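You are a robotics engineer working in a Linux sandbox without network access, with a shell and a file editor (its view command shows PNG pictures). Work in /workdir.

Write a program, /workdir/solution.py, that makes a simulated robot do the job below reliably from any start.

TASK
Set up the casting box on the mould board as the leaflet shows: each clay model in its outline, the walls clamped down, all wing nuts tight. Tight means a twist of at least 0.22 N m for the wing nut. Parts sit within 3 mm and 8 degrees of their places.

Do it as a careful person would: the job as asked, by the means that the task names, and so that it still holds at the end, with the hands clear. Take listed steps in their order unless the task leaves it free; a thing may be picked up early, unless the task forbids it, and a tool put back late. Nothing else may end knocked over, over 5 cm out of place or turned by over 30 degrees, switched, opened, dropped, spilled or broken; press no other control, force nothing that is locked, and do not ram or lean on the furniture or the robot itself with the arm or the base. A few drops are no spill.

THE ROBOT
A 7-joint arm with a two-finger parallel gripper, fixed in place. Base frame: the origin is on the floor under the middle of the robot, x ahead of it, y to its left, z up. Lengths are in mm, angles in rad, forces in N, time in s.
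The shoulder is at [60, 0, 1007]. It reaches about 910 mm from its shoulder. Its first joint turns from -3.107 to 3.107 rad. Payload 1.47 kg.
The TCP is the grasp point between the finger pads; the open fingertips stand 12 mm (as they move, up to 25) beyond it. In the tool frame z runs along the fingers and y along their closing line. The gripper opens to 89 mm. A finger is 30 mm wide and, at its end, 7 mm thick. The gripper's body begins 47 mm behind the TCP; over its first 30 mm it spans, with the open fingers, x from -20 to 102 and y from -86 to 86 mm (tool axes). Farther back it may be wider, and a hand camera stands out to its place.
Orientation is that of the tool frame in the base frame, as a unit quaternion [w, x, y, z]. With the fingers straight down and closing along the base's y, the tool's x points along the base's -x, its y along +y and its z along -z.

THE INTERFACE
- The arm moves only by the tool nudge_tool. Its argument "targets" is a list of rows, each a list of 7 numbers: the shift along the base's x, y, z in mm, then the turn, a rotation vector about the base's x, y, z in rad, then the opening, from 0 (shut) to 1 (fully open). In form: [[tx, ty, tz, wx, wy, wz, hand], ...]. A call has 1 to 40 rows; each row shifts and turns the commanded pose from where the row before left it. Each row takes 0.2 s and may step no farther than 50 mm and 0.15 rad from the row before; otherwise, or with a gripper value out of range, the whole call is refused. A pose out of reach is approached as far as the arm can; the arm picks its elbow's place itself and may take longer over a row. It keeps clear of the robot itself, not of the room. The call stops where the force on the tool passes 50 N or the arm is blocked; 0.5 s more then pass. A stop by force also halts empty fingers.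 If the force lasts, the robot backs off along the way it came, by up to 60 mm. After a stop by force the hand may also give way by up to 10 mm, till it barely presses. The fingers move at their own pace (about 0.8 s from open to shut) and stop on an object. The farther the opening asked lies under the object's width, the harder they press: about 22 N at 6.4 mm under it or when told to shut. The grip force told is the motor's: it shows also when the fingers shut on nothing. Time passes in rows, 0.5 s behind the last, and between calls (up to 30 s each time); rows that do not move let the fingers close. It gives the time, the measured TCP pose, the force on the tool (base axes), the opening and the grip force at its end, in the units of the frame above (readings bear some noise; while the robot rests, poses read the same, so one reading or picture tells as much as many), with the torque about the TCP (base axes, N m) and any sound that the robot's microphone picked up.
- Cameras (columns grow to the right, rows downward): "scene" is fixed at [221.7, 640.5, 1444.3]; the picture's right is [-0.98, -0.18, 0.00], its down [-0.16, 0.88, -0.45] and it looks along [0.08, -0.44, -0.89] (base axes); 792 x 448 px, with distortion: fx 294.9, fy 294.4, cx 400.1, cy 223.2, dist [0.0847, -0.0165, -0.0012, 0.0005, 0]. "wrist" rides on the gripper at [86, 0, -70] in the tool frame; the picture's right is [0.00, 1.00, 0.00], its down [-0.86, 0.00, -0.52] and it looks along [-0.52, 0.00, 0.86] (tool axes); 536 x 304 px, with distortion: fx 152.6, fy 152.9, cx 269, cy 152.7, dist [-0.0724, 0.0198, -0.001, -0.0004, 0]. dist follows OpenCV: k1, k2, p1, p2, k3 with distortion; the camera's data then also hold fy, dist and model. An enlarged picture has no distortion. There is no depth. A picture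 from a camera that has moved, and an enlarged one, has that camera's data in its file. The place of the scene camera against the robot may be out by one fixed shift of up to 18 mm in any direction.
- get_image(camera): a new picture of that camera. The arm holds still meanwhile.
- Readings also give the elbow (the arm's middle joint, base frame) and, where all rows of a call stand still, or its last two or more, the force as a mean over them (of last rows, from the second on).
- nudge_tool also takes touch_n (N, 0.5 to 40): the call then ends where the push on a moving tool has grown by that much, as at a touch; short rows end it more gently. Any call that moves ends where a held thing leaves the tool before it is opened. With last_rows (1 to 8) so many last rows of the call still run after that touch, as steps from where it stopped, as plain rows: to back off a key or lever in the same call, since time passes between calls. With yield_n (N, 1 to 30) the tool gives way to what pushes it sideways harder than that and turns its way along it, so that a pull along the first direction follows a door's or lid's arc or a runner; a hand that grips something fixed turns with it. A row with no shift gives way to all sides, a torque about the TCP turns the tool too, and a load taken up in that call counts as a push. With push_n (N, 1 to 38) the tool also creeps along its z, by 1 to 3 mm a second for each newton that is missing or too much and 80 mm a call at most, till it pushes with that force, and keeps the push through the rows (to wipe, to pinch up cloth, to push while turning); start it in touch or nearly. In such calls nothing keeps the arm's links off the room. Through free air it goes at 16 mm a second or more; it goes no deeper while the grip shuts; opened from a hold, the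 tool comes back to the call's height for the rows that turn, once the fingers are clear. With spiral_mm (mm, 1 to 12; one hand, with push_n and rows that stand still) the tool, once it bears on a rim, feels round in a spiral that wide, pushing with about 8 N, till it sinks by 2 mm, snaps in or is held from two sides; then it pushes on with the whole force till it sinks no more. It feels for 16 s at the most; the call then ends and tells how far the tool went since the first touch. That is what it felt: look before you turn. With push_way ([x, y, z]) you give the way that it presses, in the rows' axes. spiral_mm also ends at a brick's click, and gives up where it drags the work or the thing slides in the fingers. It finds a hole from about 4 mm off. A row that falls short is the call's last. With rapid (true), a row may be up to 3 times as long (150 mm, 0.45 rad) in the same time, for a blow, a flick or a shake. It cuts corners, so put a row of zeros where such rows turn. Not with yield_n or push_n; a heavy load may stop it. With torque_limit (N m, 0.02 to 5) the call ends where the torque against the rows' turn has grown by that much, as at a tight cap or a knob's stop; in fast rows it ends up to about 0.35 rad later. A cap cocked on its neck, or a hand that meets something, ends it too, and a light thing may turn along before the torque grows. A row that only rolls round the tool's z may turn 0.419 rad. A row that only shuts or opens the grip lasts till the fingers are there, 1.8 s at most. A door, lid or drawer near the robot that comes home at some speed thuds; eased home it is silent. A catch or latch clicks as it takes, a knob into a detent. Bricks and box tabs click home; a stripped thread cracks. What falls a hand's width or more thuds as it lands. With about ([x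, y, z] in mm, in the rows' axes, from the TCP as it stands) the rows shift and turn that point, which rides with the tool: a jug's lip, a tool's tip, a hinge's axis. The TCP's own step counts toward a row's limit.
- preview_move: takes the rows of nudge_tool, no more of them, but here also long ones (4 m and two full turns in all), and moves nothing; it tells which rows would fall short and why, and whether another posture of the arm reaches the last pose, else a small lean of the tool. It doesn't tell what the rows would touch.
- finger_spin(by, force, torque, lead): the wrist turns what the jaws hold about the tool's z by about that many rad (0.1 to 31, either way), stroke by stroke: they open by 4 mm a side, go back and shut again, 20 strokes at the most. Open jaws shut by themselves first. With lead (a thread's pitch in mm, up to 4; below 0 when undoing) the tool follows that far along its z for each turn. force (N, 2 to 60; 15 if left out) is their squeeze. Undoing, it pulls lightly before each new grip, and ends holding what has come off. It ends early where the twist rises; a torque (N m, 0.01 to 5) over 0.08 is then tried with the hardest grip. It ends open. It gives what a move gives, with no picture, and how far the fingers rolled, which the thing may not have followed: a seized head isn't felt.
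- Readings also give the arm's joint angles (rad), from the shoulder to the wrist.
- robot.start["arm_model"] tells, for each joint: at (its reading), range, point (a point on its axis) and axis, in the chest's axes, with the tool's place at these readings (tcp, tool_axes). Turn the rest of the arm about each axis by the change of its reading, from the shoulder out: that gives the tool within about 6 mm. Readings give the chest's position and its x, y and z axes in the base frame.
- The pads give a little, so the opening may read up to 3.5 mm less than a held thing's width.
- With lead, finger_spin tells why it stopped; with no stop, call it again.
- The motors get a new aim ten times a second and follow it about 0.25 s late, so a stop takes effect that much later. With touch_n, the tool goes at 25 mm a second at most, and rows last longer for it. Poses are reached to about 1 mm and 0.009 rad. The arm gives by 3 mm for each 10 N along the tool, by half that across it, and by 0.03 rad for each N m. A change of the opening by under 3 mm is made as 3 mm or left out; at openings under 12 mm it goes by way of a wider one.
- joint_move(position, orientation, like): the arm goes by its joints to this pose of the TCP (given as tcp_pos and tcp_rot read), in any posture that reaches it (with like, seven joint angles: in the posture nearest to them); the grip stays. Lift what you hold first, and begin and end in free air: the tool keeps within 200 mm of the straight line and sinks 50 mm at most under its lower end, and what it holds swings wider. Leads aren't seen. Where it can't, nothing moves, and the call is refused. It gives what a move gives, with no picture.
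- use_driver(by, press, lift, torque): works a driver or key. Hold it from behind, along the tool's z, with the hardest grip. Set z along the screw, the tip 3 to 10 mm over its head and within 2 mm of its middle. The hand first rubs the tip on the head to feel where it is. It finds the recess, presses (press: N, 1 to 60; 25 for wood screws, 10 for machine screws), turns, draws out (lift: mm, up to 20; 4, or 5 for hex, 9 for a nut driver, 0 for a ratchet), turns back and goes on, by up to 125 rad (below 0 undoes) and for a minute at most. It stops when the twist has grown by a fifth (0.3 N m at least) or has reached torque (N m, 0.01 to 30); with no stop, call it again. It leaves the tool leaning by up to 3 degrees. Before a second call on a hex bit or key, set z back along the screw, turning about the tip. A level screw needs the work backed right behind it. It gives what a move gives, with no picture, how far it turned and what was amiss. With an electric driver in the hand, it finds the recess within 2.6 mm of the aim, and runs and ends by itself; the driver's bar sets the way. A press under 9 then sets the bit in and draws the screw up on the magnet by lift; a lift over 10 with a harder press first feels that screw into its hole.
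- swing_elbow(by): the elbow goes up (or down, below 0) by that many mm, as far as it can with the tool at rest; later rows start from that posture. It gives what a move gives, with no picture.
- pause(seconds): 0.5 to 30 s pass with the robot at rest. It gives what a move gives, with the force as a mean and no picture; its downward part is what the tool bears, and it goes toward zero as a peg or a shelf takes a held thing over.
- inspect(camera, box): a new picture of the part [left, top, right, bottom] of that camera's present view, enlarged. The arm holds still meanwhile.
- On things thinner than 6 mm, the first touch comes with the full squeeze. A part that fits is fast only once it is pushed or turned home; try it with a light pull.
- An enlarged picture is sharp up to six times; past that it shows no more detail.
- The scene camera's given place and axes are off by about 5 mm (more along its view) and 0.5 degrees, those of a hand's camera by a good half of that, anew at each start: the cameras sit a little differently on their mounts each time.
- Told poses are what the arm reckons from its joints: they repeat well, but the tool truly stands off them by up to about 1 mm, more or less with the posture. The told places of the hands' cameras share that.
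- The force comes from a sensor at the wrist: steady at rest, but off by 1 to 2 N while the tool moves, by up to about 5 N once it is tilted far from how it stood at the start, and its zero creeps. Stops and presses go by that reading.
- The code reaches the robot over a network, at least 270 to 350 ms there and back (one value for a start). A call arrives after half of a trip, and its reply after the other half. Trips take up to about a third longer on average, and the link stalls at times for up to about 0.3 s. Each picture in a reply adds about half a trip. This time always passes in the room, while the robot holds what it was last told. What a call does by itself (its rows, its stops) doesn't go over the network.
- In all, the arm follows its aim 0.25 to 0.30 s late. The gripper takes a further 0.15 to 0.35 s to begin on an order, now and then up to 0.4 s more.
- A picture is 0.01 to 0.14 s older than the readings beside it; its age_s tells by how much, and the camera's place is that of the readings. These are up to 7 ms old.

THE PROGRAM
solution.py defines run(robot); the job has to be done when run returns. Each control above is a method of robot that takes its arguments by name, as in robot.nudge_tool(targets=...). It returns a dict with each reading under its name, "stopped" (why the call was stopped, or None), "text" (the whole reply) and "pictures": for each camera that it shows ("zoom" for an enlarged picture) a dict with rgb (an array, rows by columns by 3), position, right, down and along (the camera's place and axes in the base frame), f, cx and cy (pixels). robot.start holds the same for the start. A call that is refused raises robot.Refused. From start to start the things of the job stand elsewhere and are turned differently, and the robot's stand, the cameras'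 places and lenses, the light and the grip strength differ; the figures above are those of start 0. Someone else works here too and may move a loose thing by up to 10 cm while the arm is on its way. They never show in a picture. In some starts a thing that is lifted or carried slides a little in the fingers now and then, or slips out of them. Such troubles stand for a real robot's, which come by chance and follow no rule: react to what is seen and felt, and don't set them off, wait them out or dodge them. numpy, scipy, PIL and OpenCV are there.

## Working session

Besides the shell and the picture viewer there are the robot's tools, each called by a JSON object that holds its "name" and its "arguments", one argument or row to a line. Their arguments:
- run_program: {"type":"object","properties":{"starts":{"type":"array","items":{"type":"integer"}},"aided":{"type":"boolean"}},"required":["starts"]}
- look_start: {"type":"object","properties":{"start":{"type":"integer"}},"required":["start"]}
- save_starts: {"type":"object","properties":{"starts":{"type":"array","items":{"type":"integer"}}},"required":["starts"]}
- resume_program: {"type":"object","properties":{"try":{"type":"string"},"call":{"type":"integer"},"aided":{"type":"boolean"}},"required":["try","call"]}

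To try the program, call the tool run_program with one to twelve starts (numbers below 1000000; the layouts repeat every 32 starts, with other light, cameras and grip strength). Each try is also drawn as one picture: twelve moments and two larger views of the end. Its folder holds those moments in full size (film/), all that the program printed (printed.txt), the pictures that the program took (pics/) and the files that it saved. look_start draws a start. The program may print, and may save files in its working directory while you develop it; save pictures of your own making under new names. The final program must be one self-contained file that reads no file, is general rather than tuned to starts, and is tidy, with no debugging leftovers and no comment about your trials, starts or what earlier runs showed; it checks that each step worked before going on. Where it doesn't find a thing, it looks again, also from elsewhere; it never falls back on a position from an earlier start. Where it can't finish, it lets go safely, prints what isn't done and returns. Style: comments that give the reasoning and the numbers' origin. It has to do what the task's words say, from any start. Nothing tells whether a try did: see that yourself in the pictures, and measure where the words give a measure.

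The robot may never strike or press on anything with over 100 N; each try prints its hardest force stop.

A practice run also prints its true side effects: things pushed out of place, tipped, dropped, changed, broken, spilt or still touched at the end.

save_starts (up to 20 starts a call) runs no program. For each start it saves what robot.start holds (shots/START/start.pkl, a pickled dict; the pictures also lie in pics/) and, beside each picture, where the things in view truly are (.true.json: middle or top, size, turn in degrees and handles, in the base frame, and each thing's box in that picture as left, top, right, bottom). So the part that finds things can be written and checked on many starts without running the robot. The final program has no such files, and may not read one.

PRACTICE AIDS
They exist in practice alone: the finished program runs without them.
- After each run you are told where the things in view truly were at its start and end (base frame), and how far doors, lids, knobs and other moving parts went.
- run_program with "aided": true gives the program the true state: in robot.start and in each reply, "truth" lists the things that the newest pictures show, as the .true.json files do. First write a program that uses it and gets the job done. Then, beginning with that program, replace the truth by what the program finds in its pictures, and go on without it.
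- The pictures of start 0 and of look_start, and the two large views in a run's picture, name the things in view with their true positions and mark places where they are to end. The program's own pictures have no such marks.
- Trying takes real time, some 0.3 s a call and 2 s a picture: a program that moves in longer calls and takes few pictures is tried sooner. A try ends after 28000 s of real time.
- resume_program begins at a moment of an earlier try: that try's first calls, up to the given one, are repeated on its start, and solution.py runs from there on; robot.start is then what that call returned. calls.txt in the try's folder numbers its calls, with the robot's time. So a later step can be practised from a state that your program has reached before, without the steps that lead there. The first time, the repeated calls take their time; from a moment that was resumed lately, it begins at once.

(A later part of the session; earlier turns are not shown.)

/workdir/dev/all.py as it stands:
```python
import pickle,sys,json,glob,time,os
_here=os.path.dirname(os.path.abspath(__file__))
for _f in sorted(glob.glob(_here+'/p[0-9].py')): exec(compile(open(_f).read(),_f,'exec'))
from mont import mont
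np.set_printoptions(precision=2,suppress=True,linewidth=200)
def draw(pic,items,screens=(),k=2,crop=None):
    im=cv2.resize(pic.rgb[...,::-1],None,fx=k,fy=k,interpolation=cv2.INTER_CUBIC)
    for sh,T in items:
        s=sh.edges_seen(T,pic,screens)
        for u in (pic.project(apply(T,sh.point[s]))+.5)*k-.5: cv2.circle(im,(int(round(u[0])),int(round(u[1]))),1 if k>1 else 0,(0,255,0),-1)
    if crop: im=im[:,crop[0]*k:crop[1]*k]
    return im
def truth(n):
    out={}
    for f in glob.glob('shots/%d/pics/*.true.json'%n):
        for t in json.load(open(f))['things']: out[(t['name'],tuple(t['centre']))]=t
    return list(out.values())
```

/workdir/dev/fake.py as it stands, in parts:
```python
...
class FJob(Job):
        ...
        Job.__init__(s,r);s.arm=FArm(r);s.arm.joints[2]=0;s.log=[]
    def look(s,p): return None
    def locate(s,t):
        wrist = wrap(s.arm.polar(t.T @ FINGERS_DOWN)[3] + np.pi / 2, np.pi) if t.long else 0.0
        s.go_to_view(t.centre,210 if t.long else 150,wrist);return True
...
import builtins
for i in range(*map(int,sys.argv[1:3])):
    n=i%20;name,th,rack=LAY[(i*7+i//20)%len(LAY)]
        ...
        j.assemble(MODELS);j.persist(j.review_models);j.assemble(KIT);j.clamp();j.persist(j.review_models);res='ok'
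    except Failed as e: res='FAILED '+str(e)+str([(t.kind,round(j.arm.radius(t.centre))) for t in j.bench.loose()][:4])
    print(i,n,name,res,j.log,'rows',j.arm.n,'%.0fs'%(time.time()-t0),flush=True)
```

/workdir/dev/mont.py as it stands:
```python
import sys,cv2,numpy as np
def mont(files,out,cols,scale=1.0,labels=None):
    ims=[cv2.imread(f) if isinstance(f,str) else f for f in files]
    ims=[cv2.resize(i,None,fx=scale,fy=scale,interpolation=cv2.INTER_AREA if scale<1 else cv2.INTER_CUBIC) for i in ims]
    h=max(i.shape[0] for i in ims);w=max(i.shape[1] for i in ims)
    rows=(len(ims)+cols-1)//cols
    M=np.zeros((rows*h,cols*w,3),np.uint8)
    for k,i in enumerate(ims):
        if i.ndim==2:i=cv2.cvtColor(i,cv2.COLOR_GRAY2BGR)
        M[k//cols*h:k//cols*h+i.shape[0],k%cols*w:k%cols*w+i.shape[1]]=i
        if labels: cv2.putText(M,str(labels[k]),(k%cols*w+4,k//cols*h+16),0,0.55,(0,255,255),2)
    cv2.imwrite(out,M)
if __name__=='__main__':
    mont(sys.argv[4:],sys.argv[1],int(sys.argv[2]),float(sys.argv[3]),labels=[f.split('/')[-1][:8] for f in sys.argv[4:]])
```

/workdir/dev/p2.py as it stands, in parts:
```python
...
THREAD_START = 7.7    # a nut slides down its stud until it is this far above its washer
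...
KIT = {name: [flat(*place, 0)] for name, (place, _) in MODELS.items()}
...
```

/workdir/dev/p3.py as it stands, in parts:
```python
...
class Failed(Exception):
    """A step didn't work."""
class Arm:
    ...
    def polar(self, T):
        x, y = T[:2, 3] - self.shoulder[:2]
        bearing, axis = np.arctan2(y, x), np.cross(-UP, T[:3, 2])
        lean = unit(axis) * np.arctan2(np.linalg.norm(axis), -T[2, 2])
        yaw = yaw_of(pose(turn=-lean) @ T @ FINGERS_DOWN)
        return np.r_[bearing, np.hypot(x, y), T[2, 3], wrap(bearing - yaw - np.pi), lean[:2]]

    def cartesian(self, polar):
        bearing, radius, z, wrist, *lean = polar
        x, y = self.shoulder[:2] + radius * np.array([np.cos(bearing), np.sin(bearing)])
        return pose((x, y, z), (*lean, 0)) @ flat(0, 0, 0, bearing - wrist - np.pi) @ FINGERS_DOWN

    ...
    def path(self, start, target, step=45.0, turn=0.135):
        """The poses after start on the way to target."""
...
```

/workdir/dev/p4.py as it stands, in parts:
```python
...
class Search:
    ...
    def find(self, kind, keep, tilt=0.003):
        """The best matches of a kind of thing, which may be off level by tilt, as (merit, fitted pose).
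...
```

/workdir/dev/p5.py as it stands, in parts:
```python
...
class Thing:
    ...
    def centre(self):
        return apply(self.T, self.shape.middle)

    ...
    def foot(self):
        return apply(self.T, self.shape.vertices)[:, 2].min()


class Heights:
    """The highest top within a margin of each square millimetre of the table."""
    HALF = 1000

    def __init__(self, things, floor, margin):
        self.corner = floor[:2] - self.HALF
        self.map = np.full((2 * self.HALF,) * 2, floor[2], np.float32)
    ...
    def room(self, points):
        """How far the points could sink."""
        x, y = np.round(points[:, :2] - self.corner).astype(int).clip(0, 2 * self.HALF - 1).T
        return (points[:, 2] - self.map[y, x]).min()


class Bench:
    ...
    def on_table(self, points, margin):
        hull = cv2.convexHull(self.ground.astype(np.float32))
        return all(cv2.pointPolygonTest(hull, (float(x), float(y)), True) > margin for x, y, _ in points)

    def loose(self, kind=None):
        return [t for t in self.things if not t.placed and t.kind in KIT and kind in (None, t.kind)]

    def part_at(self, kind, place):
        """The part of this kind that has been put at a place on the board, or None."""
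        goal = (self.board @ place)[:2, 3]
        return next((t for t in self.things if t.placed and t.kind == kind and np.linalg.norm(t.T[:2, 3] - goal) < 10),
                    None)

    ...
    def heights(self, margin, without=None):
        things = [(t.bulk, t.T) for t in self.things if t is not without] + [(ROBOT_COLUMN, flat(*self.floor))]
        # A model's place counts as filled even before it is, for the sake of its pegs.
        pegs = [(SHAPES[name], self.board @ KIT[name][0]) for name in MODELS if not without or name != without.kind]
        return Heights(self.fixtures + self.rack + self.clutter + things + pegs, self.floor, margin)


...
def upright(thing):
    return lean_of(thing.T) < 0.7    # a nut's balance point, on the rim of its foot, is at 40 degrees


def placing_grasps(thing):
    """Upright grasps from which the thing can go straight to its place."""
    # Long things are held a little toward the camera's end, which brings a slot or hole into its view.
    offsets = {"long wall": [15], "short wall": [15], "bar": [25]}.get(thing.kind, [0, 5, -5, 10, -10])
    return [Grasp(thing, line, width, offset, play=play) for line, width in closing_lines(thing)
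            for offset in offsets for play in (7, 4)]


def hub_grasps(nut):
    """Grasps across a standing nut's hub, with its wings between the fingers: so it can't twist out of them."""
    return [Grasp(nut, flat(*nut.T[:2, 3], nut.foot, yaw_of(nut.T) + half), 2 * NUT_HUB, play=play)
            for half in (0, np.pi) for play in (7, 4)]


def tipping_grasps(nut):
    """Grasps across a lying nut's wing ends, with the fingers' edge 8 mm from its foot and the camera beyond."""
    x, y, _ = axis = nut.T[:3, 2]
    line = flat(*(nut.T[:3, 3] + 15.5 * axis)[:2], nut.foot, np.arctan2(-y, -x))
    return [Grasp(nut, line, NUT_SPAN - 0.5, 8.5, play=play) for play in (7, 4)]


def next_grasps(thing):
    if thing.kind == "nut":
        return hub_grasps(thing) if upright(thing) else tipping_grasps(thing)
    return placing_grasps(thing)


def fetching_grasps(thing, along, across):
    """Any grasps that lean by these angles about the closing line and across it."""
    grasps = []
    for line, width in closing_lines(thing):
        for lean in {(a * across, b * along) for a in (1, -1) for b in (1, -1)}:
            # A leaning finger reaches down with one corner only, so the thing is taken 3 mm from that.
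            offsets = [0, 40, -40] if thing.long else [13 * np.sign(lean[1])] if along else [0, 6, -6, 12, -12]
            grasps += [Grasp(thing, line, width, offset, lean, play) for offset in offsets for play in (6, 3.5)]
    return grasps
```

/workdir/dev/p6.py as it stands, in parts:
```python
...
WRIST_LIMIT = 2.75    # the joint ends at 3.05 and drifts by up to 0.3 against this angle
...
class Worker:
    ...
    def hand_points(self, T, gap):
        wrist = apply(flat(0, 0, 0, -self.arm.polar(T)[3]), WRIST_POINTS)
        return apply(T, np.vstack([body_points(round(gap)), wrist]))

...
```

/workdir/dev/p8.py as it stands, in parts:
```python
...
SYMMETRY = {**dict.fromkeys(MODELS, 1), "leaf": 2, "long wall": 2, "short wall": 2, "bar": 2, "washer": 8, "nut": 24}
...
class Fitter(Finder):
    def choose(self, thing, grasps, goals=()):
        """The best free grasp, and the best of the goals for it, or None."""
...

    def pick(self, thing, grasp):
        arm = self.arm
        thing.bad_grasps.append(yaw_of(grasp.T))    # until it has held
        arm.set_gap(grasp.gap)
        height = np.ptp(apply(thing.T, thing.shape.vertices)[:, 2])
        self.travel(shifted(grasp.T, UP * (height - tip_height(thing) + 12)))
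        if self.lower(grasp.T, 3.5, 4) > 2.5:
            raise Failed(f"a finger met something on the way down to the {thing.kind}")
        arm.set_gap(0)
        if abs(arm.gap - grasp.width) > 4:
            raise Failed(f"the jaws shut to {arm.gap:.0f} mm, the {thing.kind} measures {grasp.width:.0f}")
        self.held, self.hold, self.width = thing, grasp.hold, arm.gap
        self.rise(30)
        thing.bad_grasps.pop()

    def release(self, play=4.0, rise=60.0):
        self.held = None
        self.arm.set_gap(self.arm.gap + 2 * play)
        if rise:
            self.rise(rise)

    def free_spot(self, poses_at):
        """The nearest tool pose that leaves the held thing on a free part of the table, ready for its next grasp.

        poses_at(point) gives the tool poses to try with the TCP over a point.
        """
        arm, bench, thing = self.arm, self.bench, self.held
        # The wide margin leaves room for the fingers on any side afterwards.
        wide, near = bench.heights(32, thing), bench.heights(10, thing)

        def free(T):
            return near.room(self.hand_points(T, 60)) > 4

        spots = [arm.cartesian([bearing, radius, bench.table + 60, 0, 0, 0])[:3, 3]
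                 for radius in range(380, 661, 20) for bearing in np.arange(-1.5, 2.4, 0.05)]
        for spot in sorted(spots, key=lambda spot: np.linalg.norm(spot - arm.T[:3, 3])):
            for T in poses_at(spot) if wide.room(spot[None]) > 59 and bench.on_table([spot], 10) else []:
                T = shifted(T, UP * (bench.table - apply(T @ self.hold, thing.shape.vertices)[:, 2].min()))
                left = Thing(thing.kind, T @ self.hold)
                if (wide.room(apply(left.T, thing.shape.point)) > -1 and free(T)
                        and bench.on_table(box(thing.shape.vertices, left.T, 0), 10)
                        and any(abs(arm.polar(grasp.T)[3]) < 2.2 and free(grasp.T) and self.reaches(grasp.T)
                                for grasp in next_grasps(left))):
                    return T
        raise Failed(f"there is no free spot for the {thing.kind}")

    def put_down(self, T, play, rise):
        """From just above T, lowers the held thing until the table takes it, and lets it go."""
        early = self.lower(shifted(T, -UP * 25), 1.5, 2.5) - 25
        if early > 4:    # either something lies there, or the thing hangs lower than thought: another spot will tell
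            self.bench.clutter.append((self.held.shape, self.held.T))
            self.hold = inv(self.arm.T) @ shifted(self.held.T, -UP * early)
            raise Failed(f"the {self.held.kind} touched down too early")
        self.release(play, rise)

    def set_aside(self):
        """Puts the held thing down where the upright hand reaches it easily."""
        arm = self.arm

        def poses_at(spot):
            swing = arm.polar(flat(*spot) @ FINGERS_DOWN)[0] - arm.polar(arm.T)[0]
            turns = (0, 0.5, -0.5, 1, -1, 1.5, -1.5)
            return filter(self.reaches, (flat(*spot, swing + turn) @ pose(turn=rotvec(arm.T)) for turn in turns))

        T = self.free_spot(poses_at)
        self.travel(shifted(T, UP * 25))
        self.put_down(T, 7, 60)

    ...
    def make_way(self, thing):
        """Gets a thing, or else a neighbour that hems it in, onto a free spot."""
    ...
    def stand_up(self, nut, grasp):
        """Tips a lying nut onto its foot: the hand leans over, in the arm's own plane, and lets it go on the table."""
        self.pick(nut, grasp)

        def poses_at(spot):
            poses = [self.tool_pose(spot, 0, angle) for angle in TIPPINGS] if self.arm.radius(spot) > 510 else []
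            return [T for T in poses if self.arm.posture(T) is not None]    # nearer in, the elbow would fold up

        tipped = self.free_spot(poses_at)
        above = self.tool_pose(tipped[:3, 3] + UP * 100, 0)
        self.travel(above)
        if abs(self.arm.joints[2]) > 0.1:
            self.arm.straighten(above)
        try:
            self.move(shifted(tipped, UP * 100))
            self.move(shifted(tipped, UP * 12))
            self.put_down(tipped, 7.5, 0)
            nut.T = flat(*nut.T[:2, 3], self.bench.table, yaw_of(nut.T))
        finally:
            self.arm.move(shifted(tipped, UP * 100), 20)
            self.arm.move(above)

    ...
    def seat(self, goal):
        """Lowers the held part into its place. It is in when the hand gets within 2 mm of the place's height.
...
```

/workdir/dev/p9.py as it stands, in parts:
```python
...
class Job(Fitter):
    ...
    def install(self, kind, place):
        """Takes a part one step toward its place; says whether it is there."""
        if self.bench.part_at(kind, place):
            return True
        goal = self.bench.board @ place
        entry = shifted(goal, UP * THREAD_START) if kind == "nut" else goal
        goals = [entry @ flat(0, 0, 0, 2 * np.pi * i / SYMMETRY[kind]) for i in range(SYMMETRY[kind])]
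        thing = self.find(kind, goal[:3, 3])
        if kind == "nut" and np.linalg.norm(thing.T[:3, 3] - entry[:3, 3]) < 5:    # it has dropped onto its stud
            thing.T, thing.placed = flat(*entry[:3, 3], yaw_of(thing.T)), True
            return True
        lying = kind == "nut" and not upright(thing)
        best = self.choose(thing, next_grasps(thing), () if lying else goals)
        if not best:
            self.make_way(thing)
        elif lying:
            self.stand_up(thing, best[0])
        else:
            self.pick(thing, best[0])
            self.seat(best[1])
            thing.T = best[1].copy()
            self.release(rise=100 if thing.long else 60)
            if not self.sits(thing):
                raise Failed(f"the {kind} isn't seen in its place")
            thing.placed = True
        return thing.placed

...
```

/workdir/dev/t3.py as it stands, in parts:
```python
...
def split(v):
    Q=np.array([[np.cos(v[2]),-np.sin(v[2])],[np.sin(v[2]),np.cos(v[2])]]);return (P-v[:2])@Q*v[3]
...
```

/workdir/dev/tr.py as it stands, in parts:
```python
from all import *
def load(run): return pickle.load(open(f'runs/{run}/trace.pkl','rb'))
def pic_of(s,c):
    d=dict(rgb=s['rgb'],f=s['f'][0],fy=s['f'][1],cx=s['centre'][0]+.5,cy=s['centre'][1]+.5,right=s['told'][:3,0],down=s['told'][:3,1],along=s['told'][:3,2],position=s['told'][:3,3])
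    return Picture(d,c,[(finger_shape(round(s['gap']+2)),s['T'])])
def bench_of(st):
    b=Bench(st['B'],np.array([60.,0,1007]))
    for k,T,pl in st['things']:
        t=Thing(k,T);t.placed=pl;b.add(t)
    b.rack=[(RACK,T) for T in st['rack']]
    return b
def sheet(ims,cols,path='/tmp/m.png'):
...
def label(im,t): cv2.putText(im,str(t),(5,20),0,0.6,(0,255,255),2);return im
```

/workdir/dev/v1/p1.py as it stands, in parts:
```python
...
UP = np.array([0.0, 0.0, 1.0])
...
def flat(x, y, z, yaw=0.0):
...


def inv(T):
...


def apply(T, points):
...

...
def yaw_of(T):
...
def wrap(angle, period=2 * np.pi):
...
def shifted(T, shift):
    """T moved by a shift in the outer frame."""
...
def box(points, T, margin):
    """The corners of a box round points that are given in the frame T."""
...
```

```bash
cd /workdir && cat > dev/sub.py <<'E'
def sub(f,*pairs):
    s=open(f'/workdir/dev/{f}.py').read()
    for a,b in zip(pairs[::2],pairs[1::2]):
        if isinstance(a,tuple):
            assert s.count(a[0])==1,(f,a,s.count(a[0]));i=s.index(a[0]);s=s[:i]+b+s[s.index(a[1],i):]
        else:
            assert s.count(a)==1,(f,a,s.count(a));s=s.replace(a,b)
    open(f'/workdir/dev/{f}.py','w').write(s)
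E
python3 - <<'E'
import sys;sys.path.insert(0,'dev');from sub import sub
sub('p5',('def next_grasps','def fetching_grasps'),'',
'''        return apply(self.T, self.shape.vertices)[:, 2].min()

''','''        return apply(self.T, self.shape.vertices)[:, 2].min()

    def let_go(self, T, level):
        """Takes the pose in which it ends when it is let go at T on a level surface."""
        self.T = T
        if upright(self):
            self.T = flat(*T[:2, 3], level, yaw_of(T))

''',
'''    """Upright grasps from which the thing can go straight to its place."""
''','''    """Upright grasps from which the thing can go straight to its place."""
    if thing.kind == "nut":
        return hub_grasps(thing)
''')
sub('p8','''    def pick(self, thing, grasp):
''','''    def plan(self, thing):
        """The grasp for a thing's next step and the pose that it leads to (none for a lying nut), or None."""
        kind = thing.kind
        if kind == "nut" and not upright(thing):
            return self.choose(thing, tipping_grasps(thing))
        place = self.bench.board @ next(place for place in KIT[kind] if not self.bench.part_at(kind, place))
        turns = np.linspace(0, 2 * np.pi, SYMMETRY[kind], endpoint=False)
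        return self.choose(thing, placing_grasps(thing),
                           [place @ flat(0, 0, THREAD_START * (kind == "nut"), turn) for turn in turns])

    def pick(self, thing, grasp):
''',
('    def free_spot','    def put_down'),'''    def free_spots(self, poses_at):
        """Tool poses with the held thing on a free part of the table, the nearest first.

        poses_at(point) gives the tool poses to try with the TCP over a point.
        """
        arm, bench, shape = self.arm, self.bench, self.held.shape
        # The wide margin leaves room for the fingers on any side afterwards.
        wide, near = bench.heights(32, self.held), bench.heights(10, self.held)
        spots = [arm.cartesian([bearing, radius, bench.table + 60, 0, 0, 0])[:3, 3]
                 for radius in range(380, 661, 20) for bearing in np.arange(-1.5, 2.4, 0.05)]
        for spot in sorted(spots, key=lambda spot: np.linalg.norm(spot - arm.T[:3, 3])):
            for T in poses_at(spot) if wide.room(spot[None]) > 59 and bench.on_table([spot], 10) else []:
                T = shifted(T, UP * (bench.table - apply(T @ self.hold, shape.vertices)[:, 2].min()))
                if (wide.room(apply(T @ self.hold, shape.point)) > -1 and near.room(self.hand_points(T, 60)) > 4
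                        and bench.on_table(box(shape.vertices, T @ self.hold, 0), 10)):
                    yield T

    def best_spot(self, poses_at):
        """The nearest free spot from which the held thing can make its next step; failing that, the nearest."""
        thing, spots = self.held, list(itertools.islice(self.free_spots(poses_at), 40))
        if not spots:
            raise Failed(f"there is no free spot for the {thing.kind}")
        for T in spots:
            thing.let_go(T @ self.hold, self.bench.table)
            planned = self.plan(thing)
            # The wrist keeps 0.5 rad in hand, as the thing won't lie just as planned.
            if planned and abs(self.arm.polar(planned[0].T)[3]) < WRIST_LIMIT - 0.5:
                return T
        return spots[0]

''',
'''        self.release(play, rise)
''','''        self.held.let_go(self.held.T, self.bench.table)
        self.release(play, rise)
''',
'T = self.free_spot(poses_at)','T = self.best_spot(poses_at)','tipped = self.free_spot(poses_at)','tipped = self.best_spot(poses_at)',
'''            nut.T = flat(*nut.T[:2, 3], self.bench.table, yaw_of(nut.T))
''','')
sub('p9',('        goal = self.bench.board @ place\n','            self.release(rise=100'),'''        entry = self.bench.board @ place @ flat(0, 0, THREAD_START * (kind == "nut"))
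        thing = self.find(kind, entry[:3, 3])
        if kind == "nut" and np.linalg.norm(thing.T[:3, 3] - entry[:3, 3]) < 5:    # it has dropped onto its stud
            thing.T, thing.placed = flat(*entry[:3, 3], yaw_of(thing.T)), True
            return True
        grasp, goal = self.plan(thing) or (None, None)
        if not grasp:
            self.make_way(thing)
        elif goal is None:
            self.stand_up(thing, grasp)
        else:
            self.pick(thing, grasp)
            self.seat(goal)
            thing.T = goal
''')
E
export OMP_NUM_THREADS=1 OPENBLAS_NUM_THREADS=1; (timeout 570 python3 dev/fake.py 17 35 > /tmp/f0.txt 2>&1 &) ; timeout 570 python3 dev/fake.py 35 55 > /tmp/f1.txt 2>&1; sleep 5; cat /tmp/f0.txt /tmp/f1.txt | uniq -c | sed "s/aside //g;s/'//g" | cut -c1-200
```

```text
      1 17 17 021_start8 ok [owl, leaf, washer, washer, nut, nut] rows 4599 82s
      1 18 18 021_start7 ok [washer, washer, nut, nut] rows 4456 35s
      1 19 19 021_start6 ok [nut, nut, nut] rows 4433 21s
      1 20 0 021_start6 ok [owl, washer, nut, nut] rows 4427 37s
      1 21 1 021_start5 FAILED a part cant be brought to where the hand can take it[(bar, 825), (nut, 319), (nut, 338), (nut, 672)] [washer, washer, washer, washer, washer, washer, washer, washer, was
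      1 22 2 021_start4 ok [heart, washer, nut, nut] rows 4420 39s
      1 23 3 021_start2 ok [nut] rows 4232 20s
     12 Trying again: there is no free place for the camera.
      1 24 4 021_start1 FAILED there is no free place for the camera[(nut, 480), (nut, 430), (nut, 482), (nut, 335)] [] rows 1391 6s
      1 25 5 017_start0 ok [nut] rows 4253 17s
      1 26 6 021_start8 ok [owl, leaf, bar, washer, nut] rows 4514 31s
      1 27 7 021_start7 ok [washer, nut, nut] rows 4347 29s
      1 28 8 021_start6 ok [nut, nut] rows 4282 15s
     12 Trying again: the nut cant be taken where it lies.
      1 29 9 021_start5 FAILED the nut cant be taken where it lies[(nut, 182)] [nut, nut] rows 3415 23s
      1 30 10 021_start4 ok [heart, nut] rows 4357 23s
      1 31 11 021_start2 ok [bar, bar, nut, nut] rows 4465 22s
      1 32 12 021_start1 ok [bar] rows 4201 14s
      1 33 13 017_start0 ok [bar, bar, nut] rows 4397 20s
      1 34 14 021_start8 ok [owl, leaf, bar, washer, nut, nut] rows 4592 37s
      1 35 15 021_start7 ok [nut, nut, nut] rows 4412 33s
      1 36 16 021_start6 ok [owl, nut, nut] rows 4351 24s
     12 Trying again: the nut cant be taken where it lies.
      1 37 17 021_start5 FAILED the nut cant be taken where it lies[(nut, 386)] [owl, nut, nut, nut] rows 3505 31s
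      1 38 18 021_start4 ok [owl, leaf, nut, nut] rows 4503 25s
      1 39 19 021_start2 ok [nut] rows 4255 19s
      1 40 0 021_start2 ok [pig, heart, washer, nut] rows 4451 43s
      1 41 1 021_start1 ok [heart] rows 4166 19s
      1 42 2 017_start0 ok [leaf, bar, bar, nut, nut] rows 4531 24s
      1 43 3 021_start8 ok [owl, leaf, bar, washer, nut, nut] rows 4604 32s
      1 44 4 021_start7 ok [nut, nut] rows 4314 18s
      1 45 5 021_start6 ok [nut, nut, nut] rows 4437 17s
      1 46 6 021_start5 FAILED a part cant be brought to where the hand can take it[(bar, 862), (nut, 325), (nut, 331), (nut, 676)] [washer, washer, washer, washer, washer, washer, washer, washer, was
      1 47 7 021_start4 ok [heart, washer, nut, nut] rows 4442 37s
      1 48 8 021_start2 ok [bar, nut, nut] rows 4347 17s
     12 Trying again: there is no free place for the camera.
      1 49 9 021_start1 FAILED there is no free place for the camera[(nut, 478), (nut, 429), (nut, 480), (nut, 333)] [] rows 1400 5s
      1 50 10 017_start0 ok [nut] rows 4259 16s
      1 51 11 021_start8 FAILED a part cant be brought to where the hand can take it[(bar, 911), (nut, 600), (nut, 337), (nut, 680)] [leaf, bar, washer, nut, washer, nut, nut, nut, nut, nut, nut, nut,
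      1 52 12 021_start7 ok [bar, nut, nut] rows 4324 17s
      1 53 13 021_start6 ok [bar, nut, nut] rows 4411 17s
      1 54 14 021_start5 FAILED a part cant be brought to where the hand can take it[(bar, 822), (nut, 362), (nut, 390), (nut, 714)] [owl, washer, washer, washer, washer, washer, washer, washer, washe
```

```bash
cd /workdir && python3 - <<'E'
s=open('dev/fake.py').read()
s=s.replace("    except Failed as e: res='FAILED '+str(e)+str([(t.kind,round(j.arm.radius(t.centre))) for t in j.bench.loose()][:4])",
"""    except Failed as e:
        t=j.last;res='FAILED '+str(e)+str((t.kind,round(j.arm.radius(t.centre)),apply(inv(B),t.centre).round().tolist(),round(np.degrees(yaw_of(inv(B)@t.T)))))
        h=j.bench.heights(1);im=cv2.cvtColor((255-((h.map-740)>1)*60-(h.map-740).clip(0,150)).astype(np.uint8),cv2.COLOR_GRAY2BGR)
        cv2.circle(im,tuple((t.centre[:2]-h.corner).astype(int)),30,(0,0,255),3);cv2.imwrite(f'/tmp/fail{i}.png',label(cv2.resize(im[400:1900,900:][::-1],None,fx=.3,fy=.3,interpolation=cv2.INTER_AREA),i))""")
s=s.replace("    def look(s,p): return None","    def look(s,p): return None\n    def find(s,k,n):\n        s.last=s.bench.loose(k)[0];s.last=Job.find(s,k,n);return s.last")
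s=s.replace("for i in range(*map(int,sys.argv[1:3])):","builtins.print,_p=lambda *a,**k:None if str(a[0]).startswith('Trying') else _p(*a,**k),print\nfor i in (range(*map(int,sys.argv[1:3])) if sys.argv[1]!='-' else map(int,sys.argv[2:])):")
s=s.replace("j.log,'rows'","j.log[:8],'rows'")
open('dev/fake.py','w').write(s)
E
export OMP_NUM_THREADS=1 OPENBLAS_NUM_THREADS=1; rm -f /tmp/fail*.png; (python3 dev/fake.py - 21 24 29 > /tmp/f0.txt 2>&1 &) ; python3 dev/fake.py - 37 54 51 > /tmp/f1.txt 2>&1; sleep 3; cat /tmp/f0.txt /tmp/f1.txt | sed "s/aside //g;s/'//g" | cut -c1-130; python3 -c "
import sys;sys.path.insert(0,'dev');from tr import *
sheet([cv2.imread(f) for f in sorted(glob.glob('/tmp/fail*.png'))],3)"
```

```text
21 1 021_start5 FAILED a part cant be brought to where the hand can take it(bar, 825, [-378.0, 244.0, -12.0], 11) [washer, washer,
24 4 021_start1 FAILED there is no free place for the camera(washer, 384, [371.0, -122.0, -14.0], 14) [] rows 1391 5s
29 9 021_start5 FAILED the nut cant be taken where it lies(nut, 182, [114.0, -157.0, -10.0], 72) [nut, nut] rows 3415 23s
37 17 021_start5 FAILED the nut cant be taken where it lies(nut, 386, [114.0, -157.0, -10.0], 72) [owl, nut, nut, nut] rows 3505 3
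54 14 021_start5 FAILED a part cant be brought to where the hand can take it(bar, 822, [-378.0, 244.0, -12.0], 11) [owl, washer, w
51 11 021_start8 FAILED a part cant be brought to where the hand can take it(bar, 911, [-365.0, 245.0, -12.0], 164) [leaf, bar, wa
```

View /tmp/m.png

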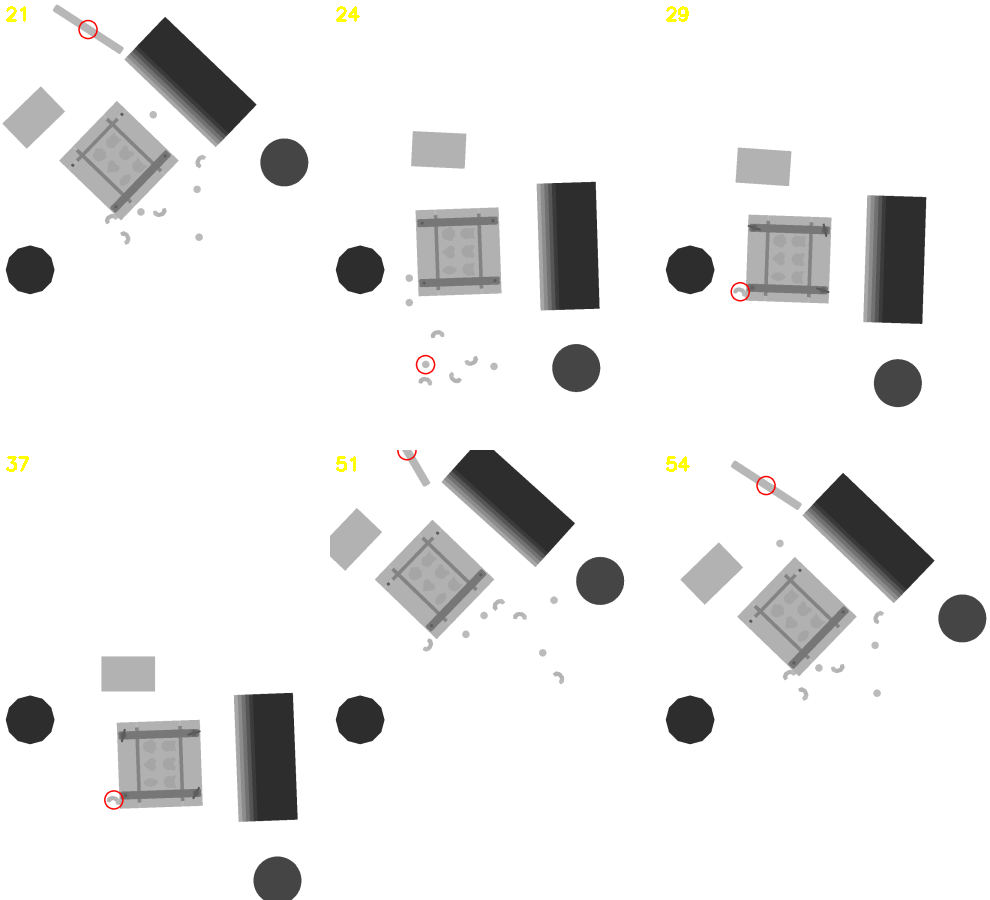

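```bash
cd /workdir && python3 - <<'E'
import sys;sys.path.insert(0,'dev')
from all import *
import collections
R=collections.defaultdict(list)
for n in range(20):
    for t in truth(n):
        c=np.array(t['centre']);r=np.hypot(c[0]-60,c[1]);k=t['name'].split()[-1] if 'model' in t['name'] else t['name']
        R[k].append((round(r),n,round(wrap(np.radians(t.get('yaw',0))-np.arctan2(c[1],c[0]-60),np.pi)*57.3)))
for k,v in R.items(): v.sort();print(k,len(v),v[:2],v[-5:])
E
```

```text
model 120 [(197, 4, 64), (198, 18, 46)] [(791, 14, 80), (796, 3, -61), (808, 17, -50), (822, 3, 78), (824, 14, 27)]
long mould wall 40 [(400, 5, 49), (419, 15, 63)] [(631, 14, 85), (639, 18, 7), (644, 11, 41), (647, 18, 11), (675, 11, 44)]
short mould wall 40 [(336, 5, 38), (339, 15, 55)] [(566, 6, 35), (589, 11, 34), (616, 11, 37), (634, 18, -1), (635, 18, 3)]
clamp bar 40 [(507, 15, 71), (513, 19, 55)] [(764, 2, -20), (771, 0, 76), (777, 18, -51), (783, 6, 61), (830, 8, 41)]
thick washer 80 [(225, 10, 22), (283, 1, 80)] [(756, 0, 68), (756, 13, -18), (759, 19, -67), (764, 7, 35), (769, 16, 32)]
```

```bash
cd /workdir && ls && ls dev && wc -l dev/p*.py && cat mk.sh
```

```text
dev
mk.sh
mont.py
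pics
runs
shots
solution.py
start0
t1.py
all.py
base.py
boards.pkl
cal0.pkl
cal0.py
dbg.py
e1.py
e2.py
e3.py
e4.py
e5.py
e6.py
e7.py
fake.py
mkres.py
mont.py
p1.py
p2.py
p3.py
p4.py
p5.py
p6.py
p7.py
p8.py
p9.py
s.sh
sub.py
sv.py
t10.py
t11.py
t12.py
t13.py
t14.py
t15.py
t16.py
t17.py
t18.py
t19.py
t2.py
t20.py
t3.py
t4.py
t5.py
t6.py
t7.py
t8.py
t9.py
t_a.py
t_m.py
t_spot.py
t_stud.py
tr.py
util.py
v1
x0.py
x1.py
x2.py
  358 dev/p1.py
  118 dev/p2.py
  182 dev/p3.py
  202 dev/p4.py
  168 dev/p5.py
  158 dev/p6.py
  157 dev/p7.py
  236 dev/p8.py
  220 dev/p9.py
 1799 total
cd /workdir; cat dev/p[0-9].py ${1:+dev/$1.py} > solution.py; python3 -c "import solution"
```

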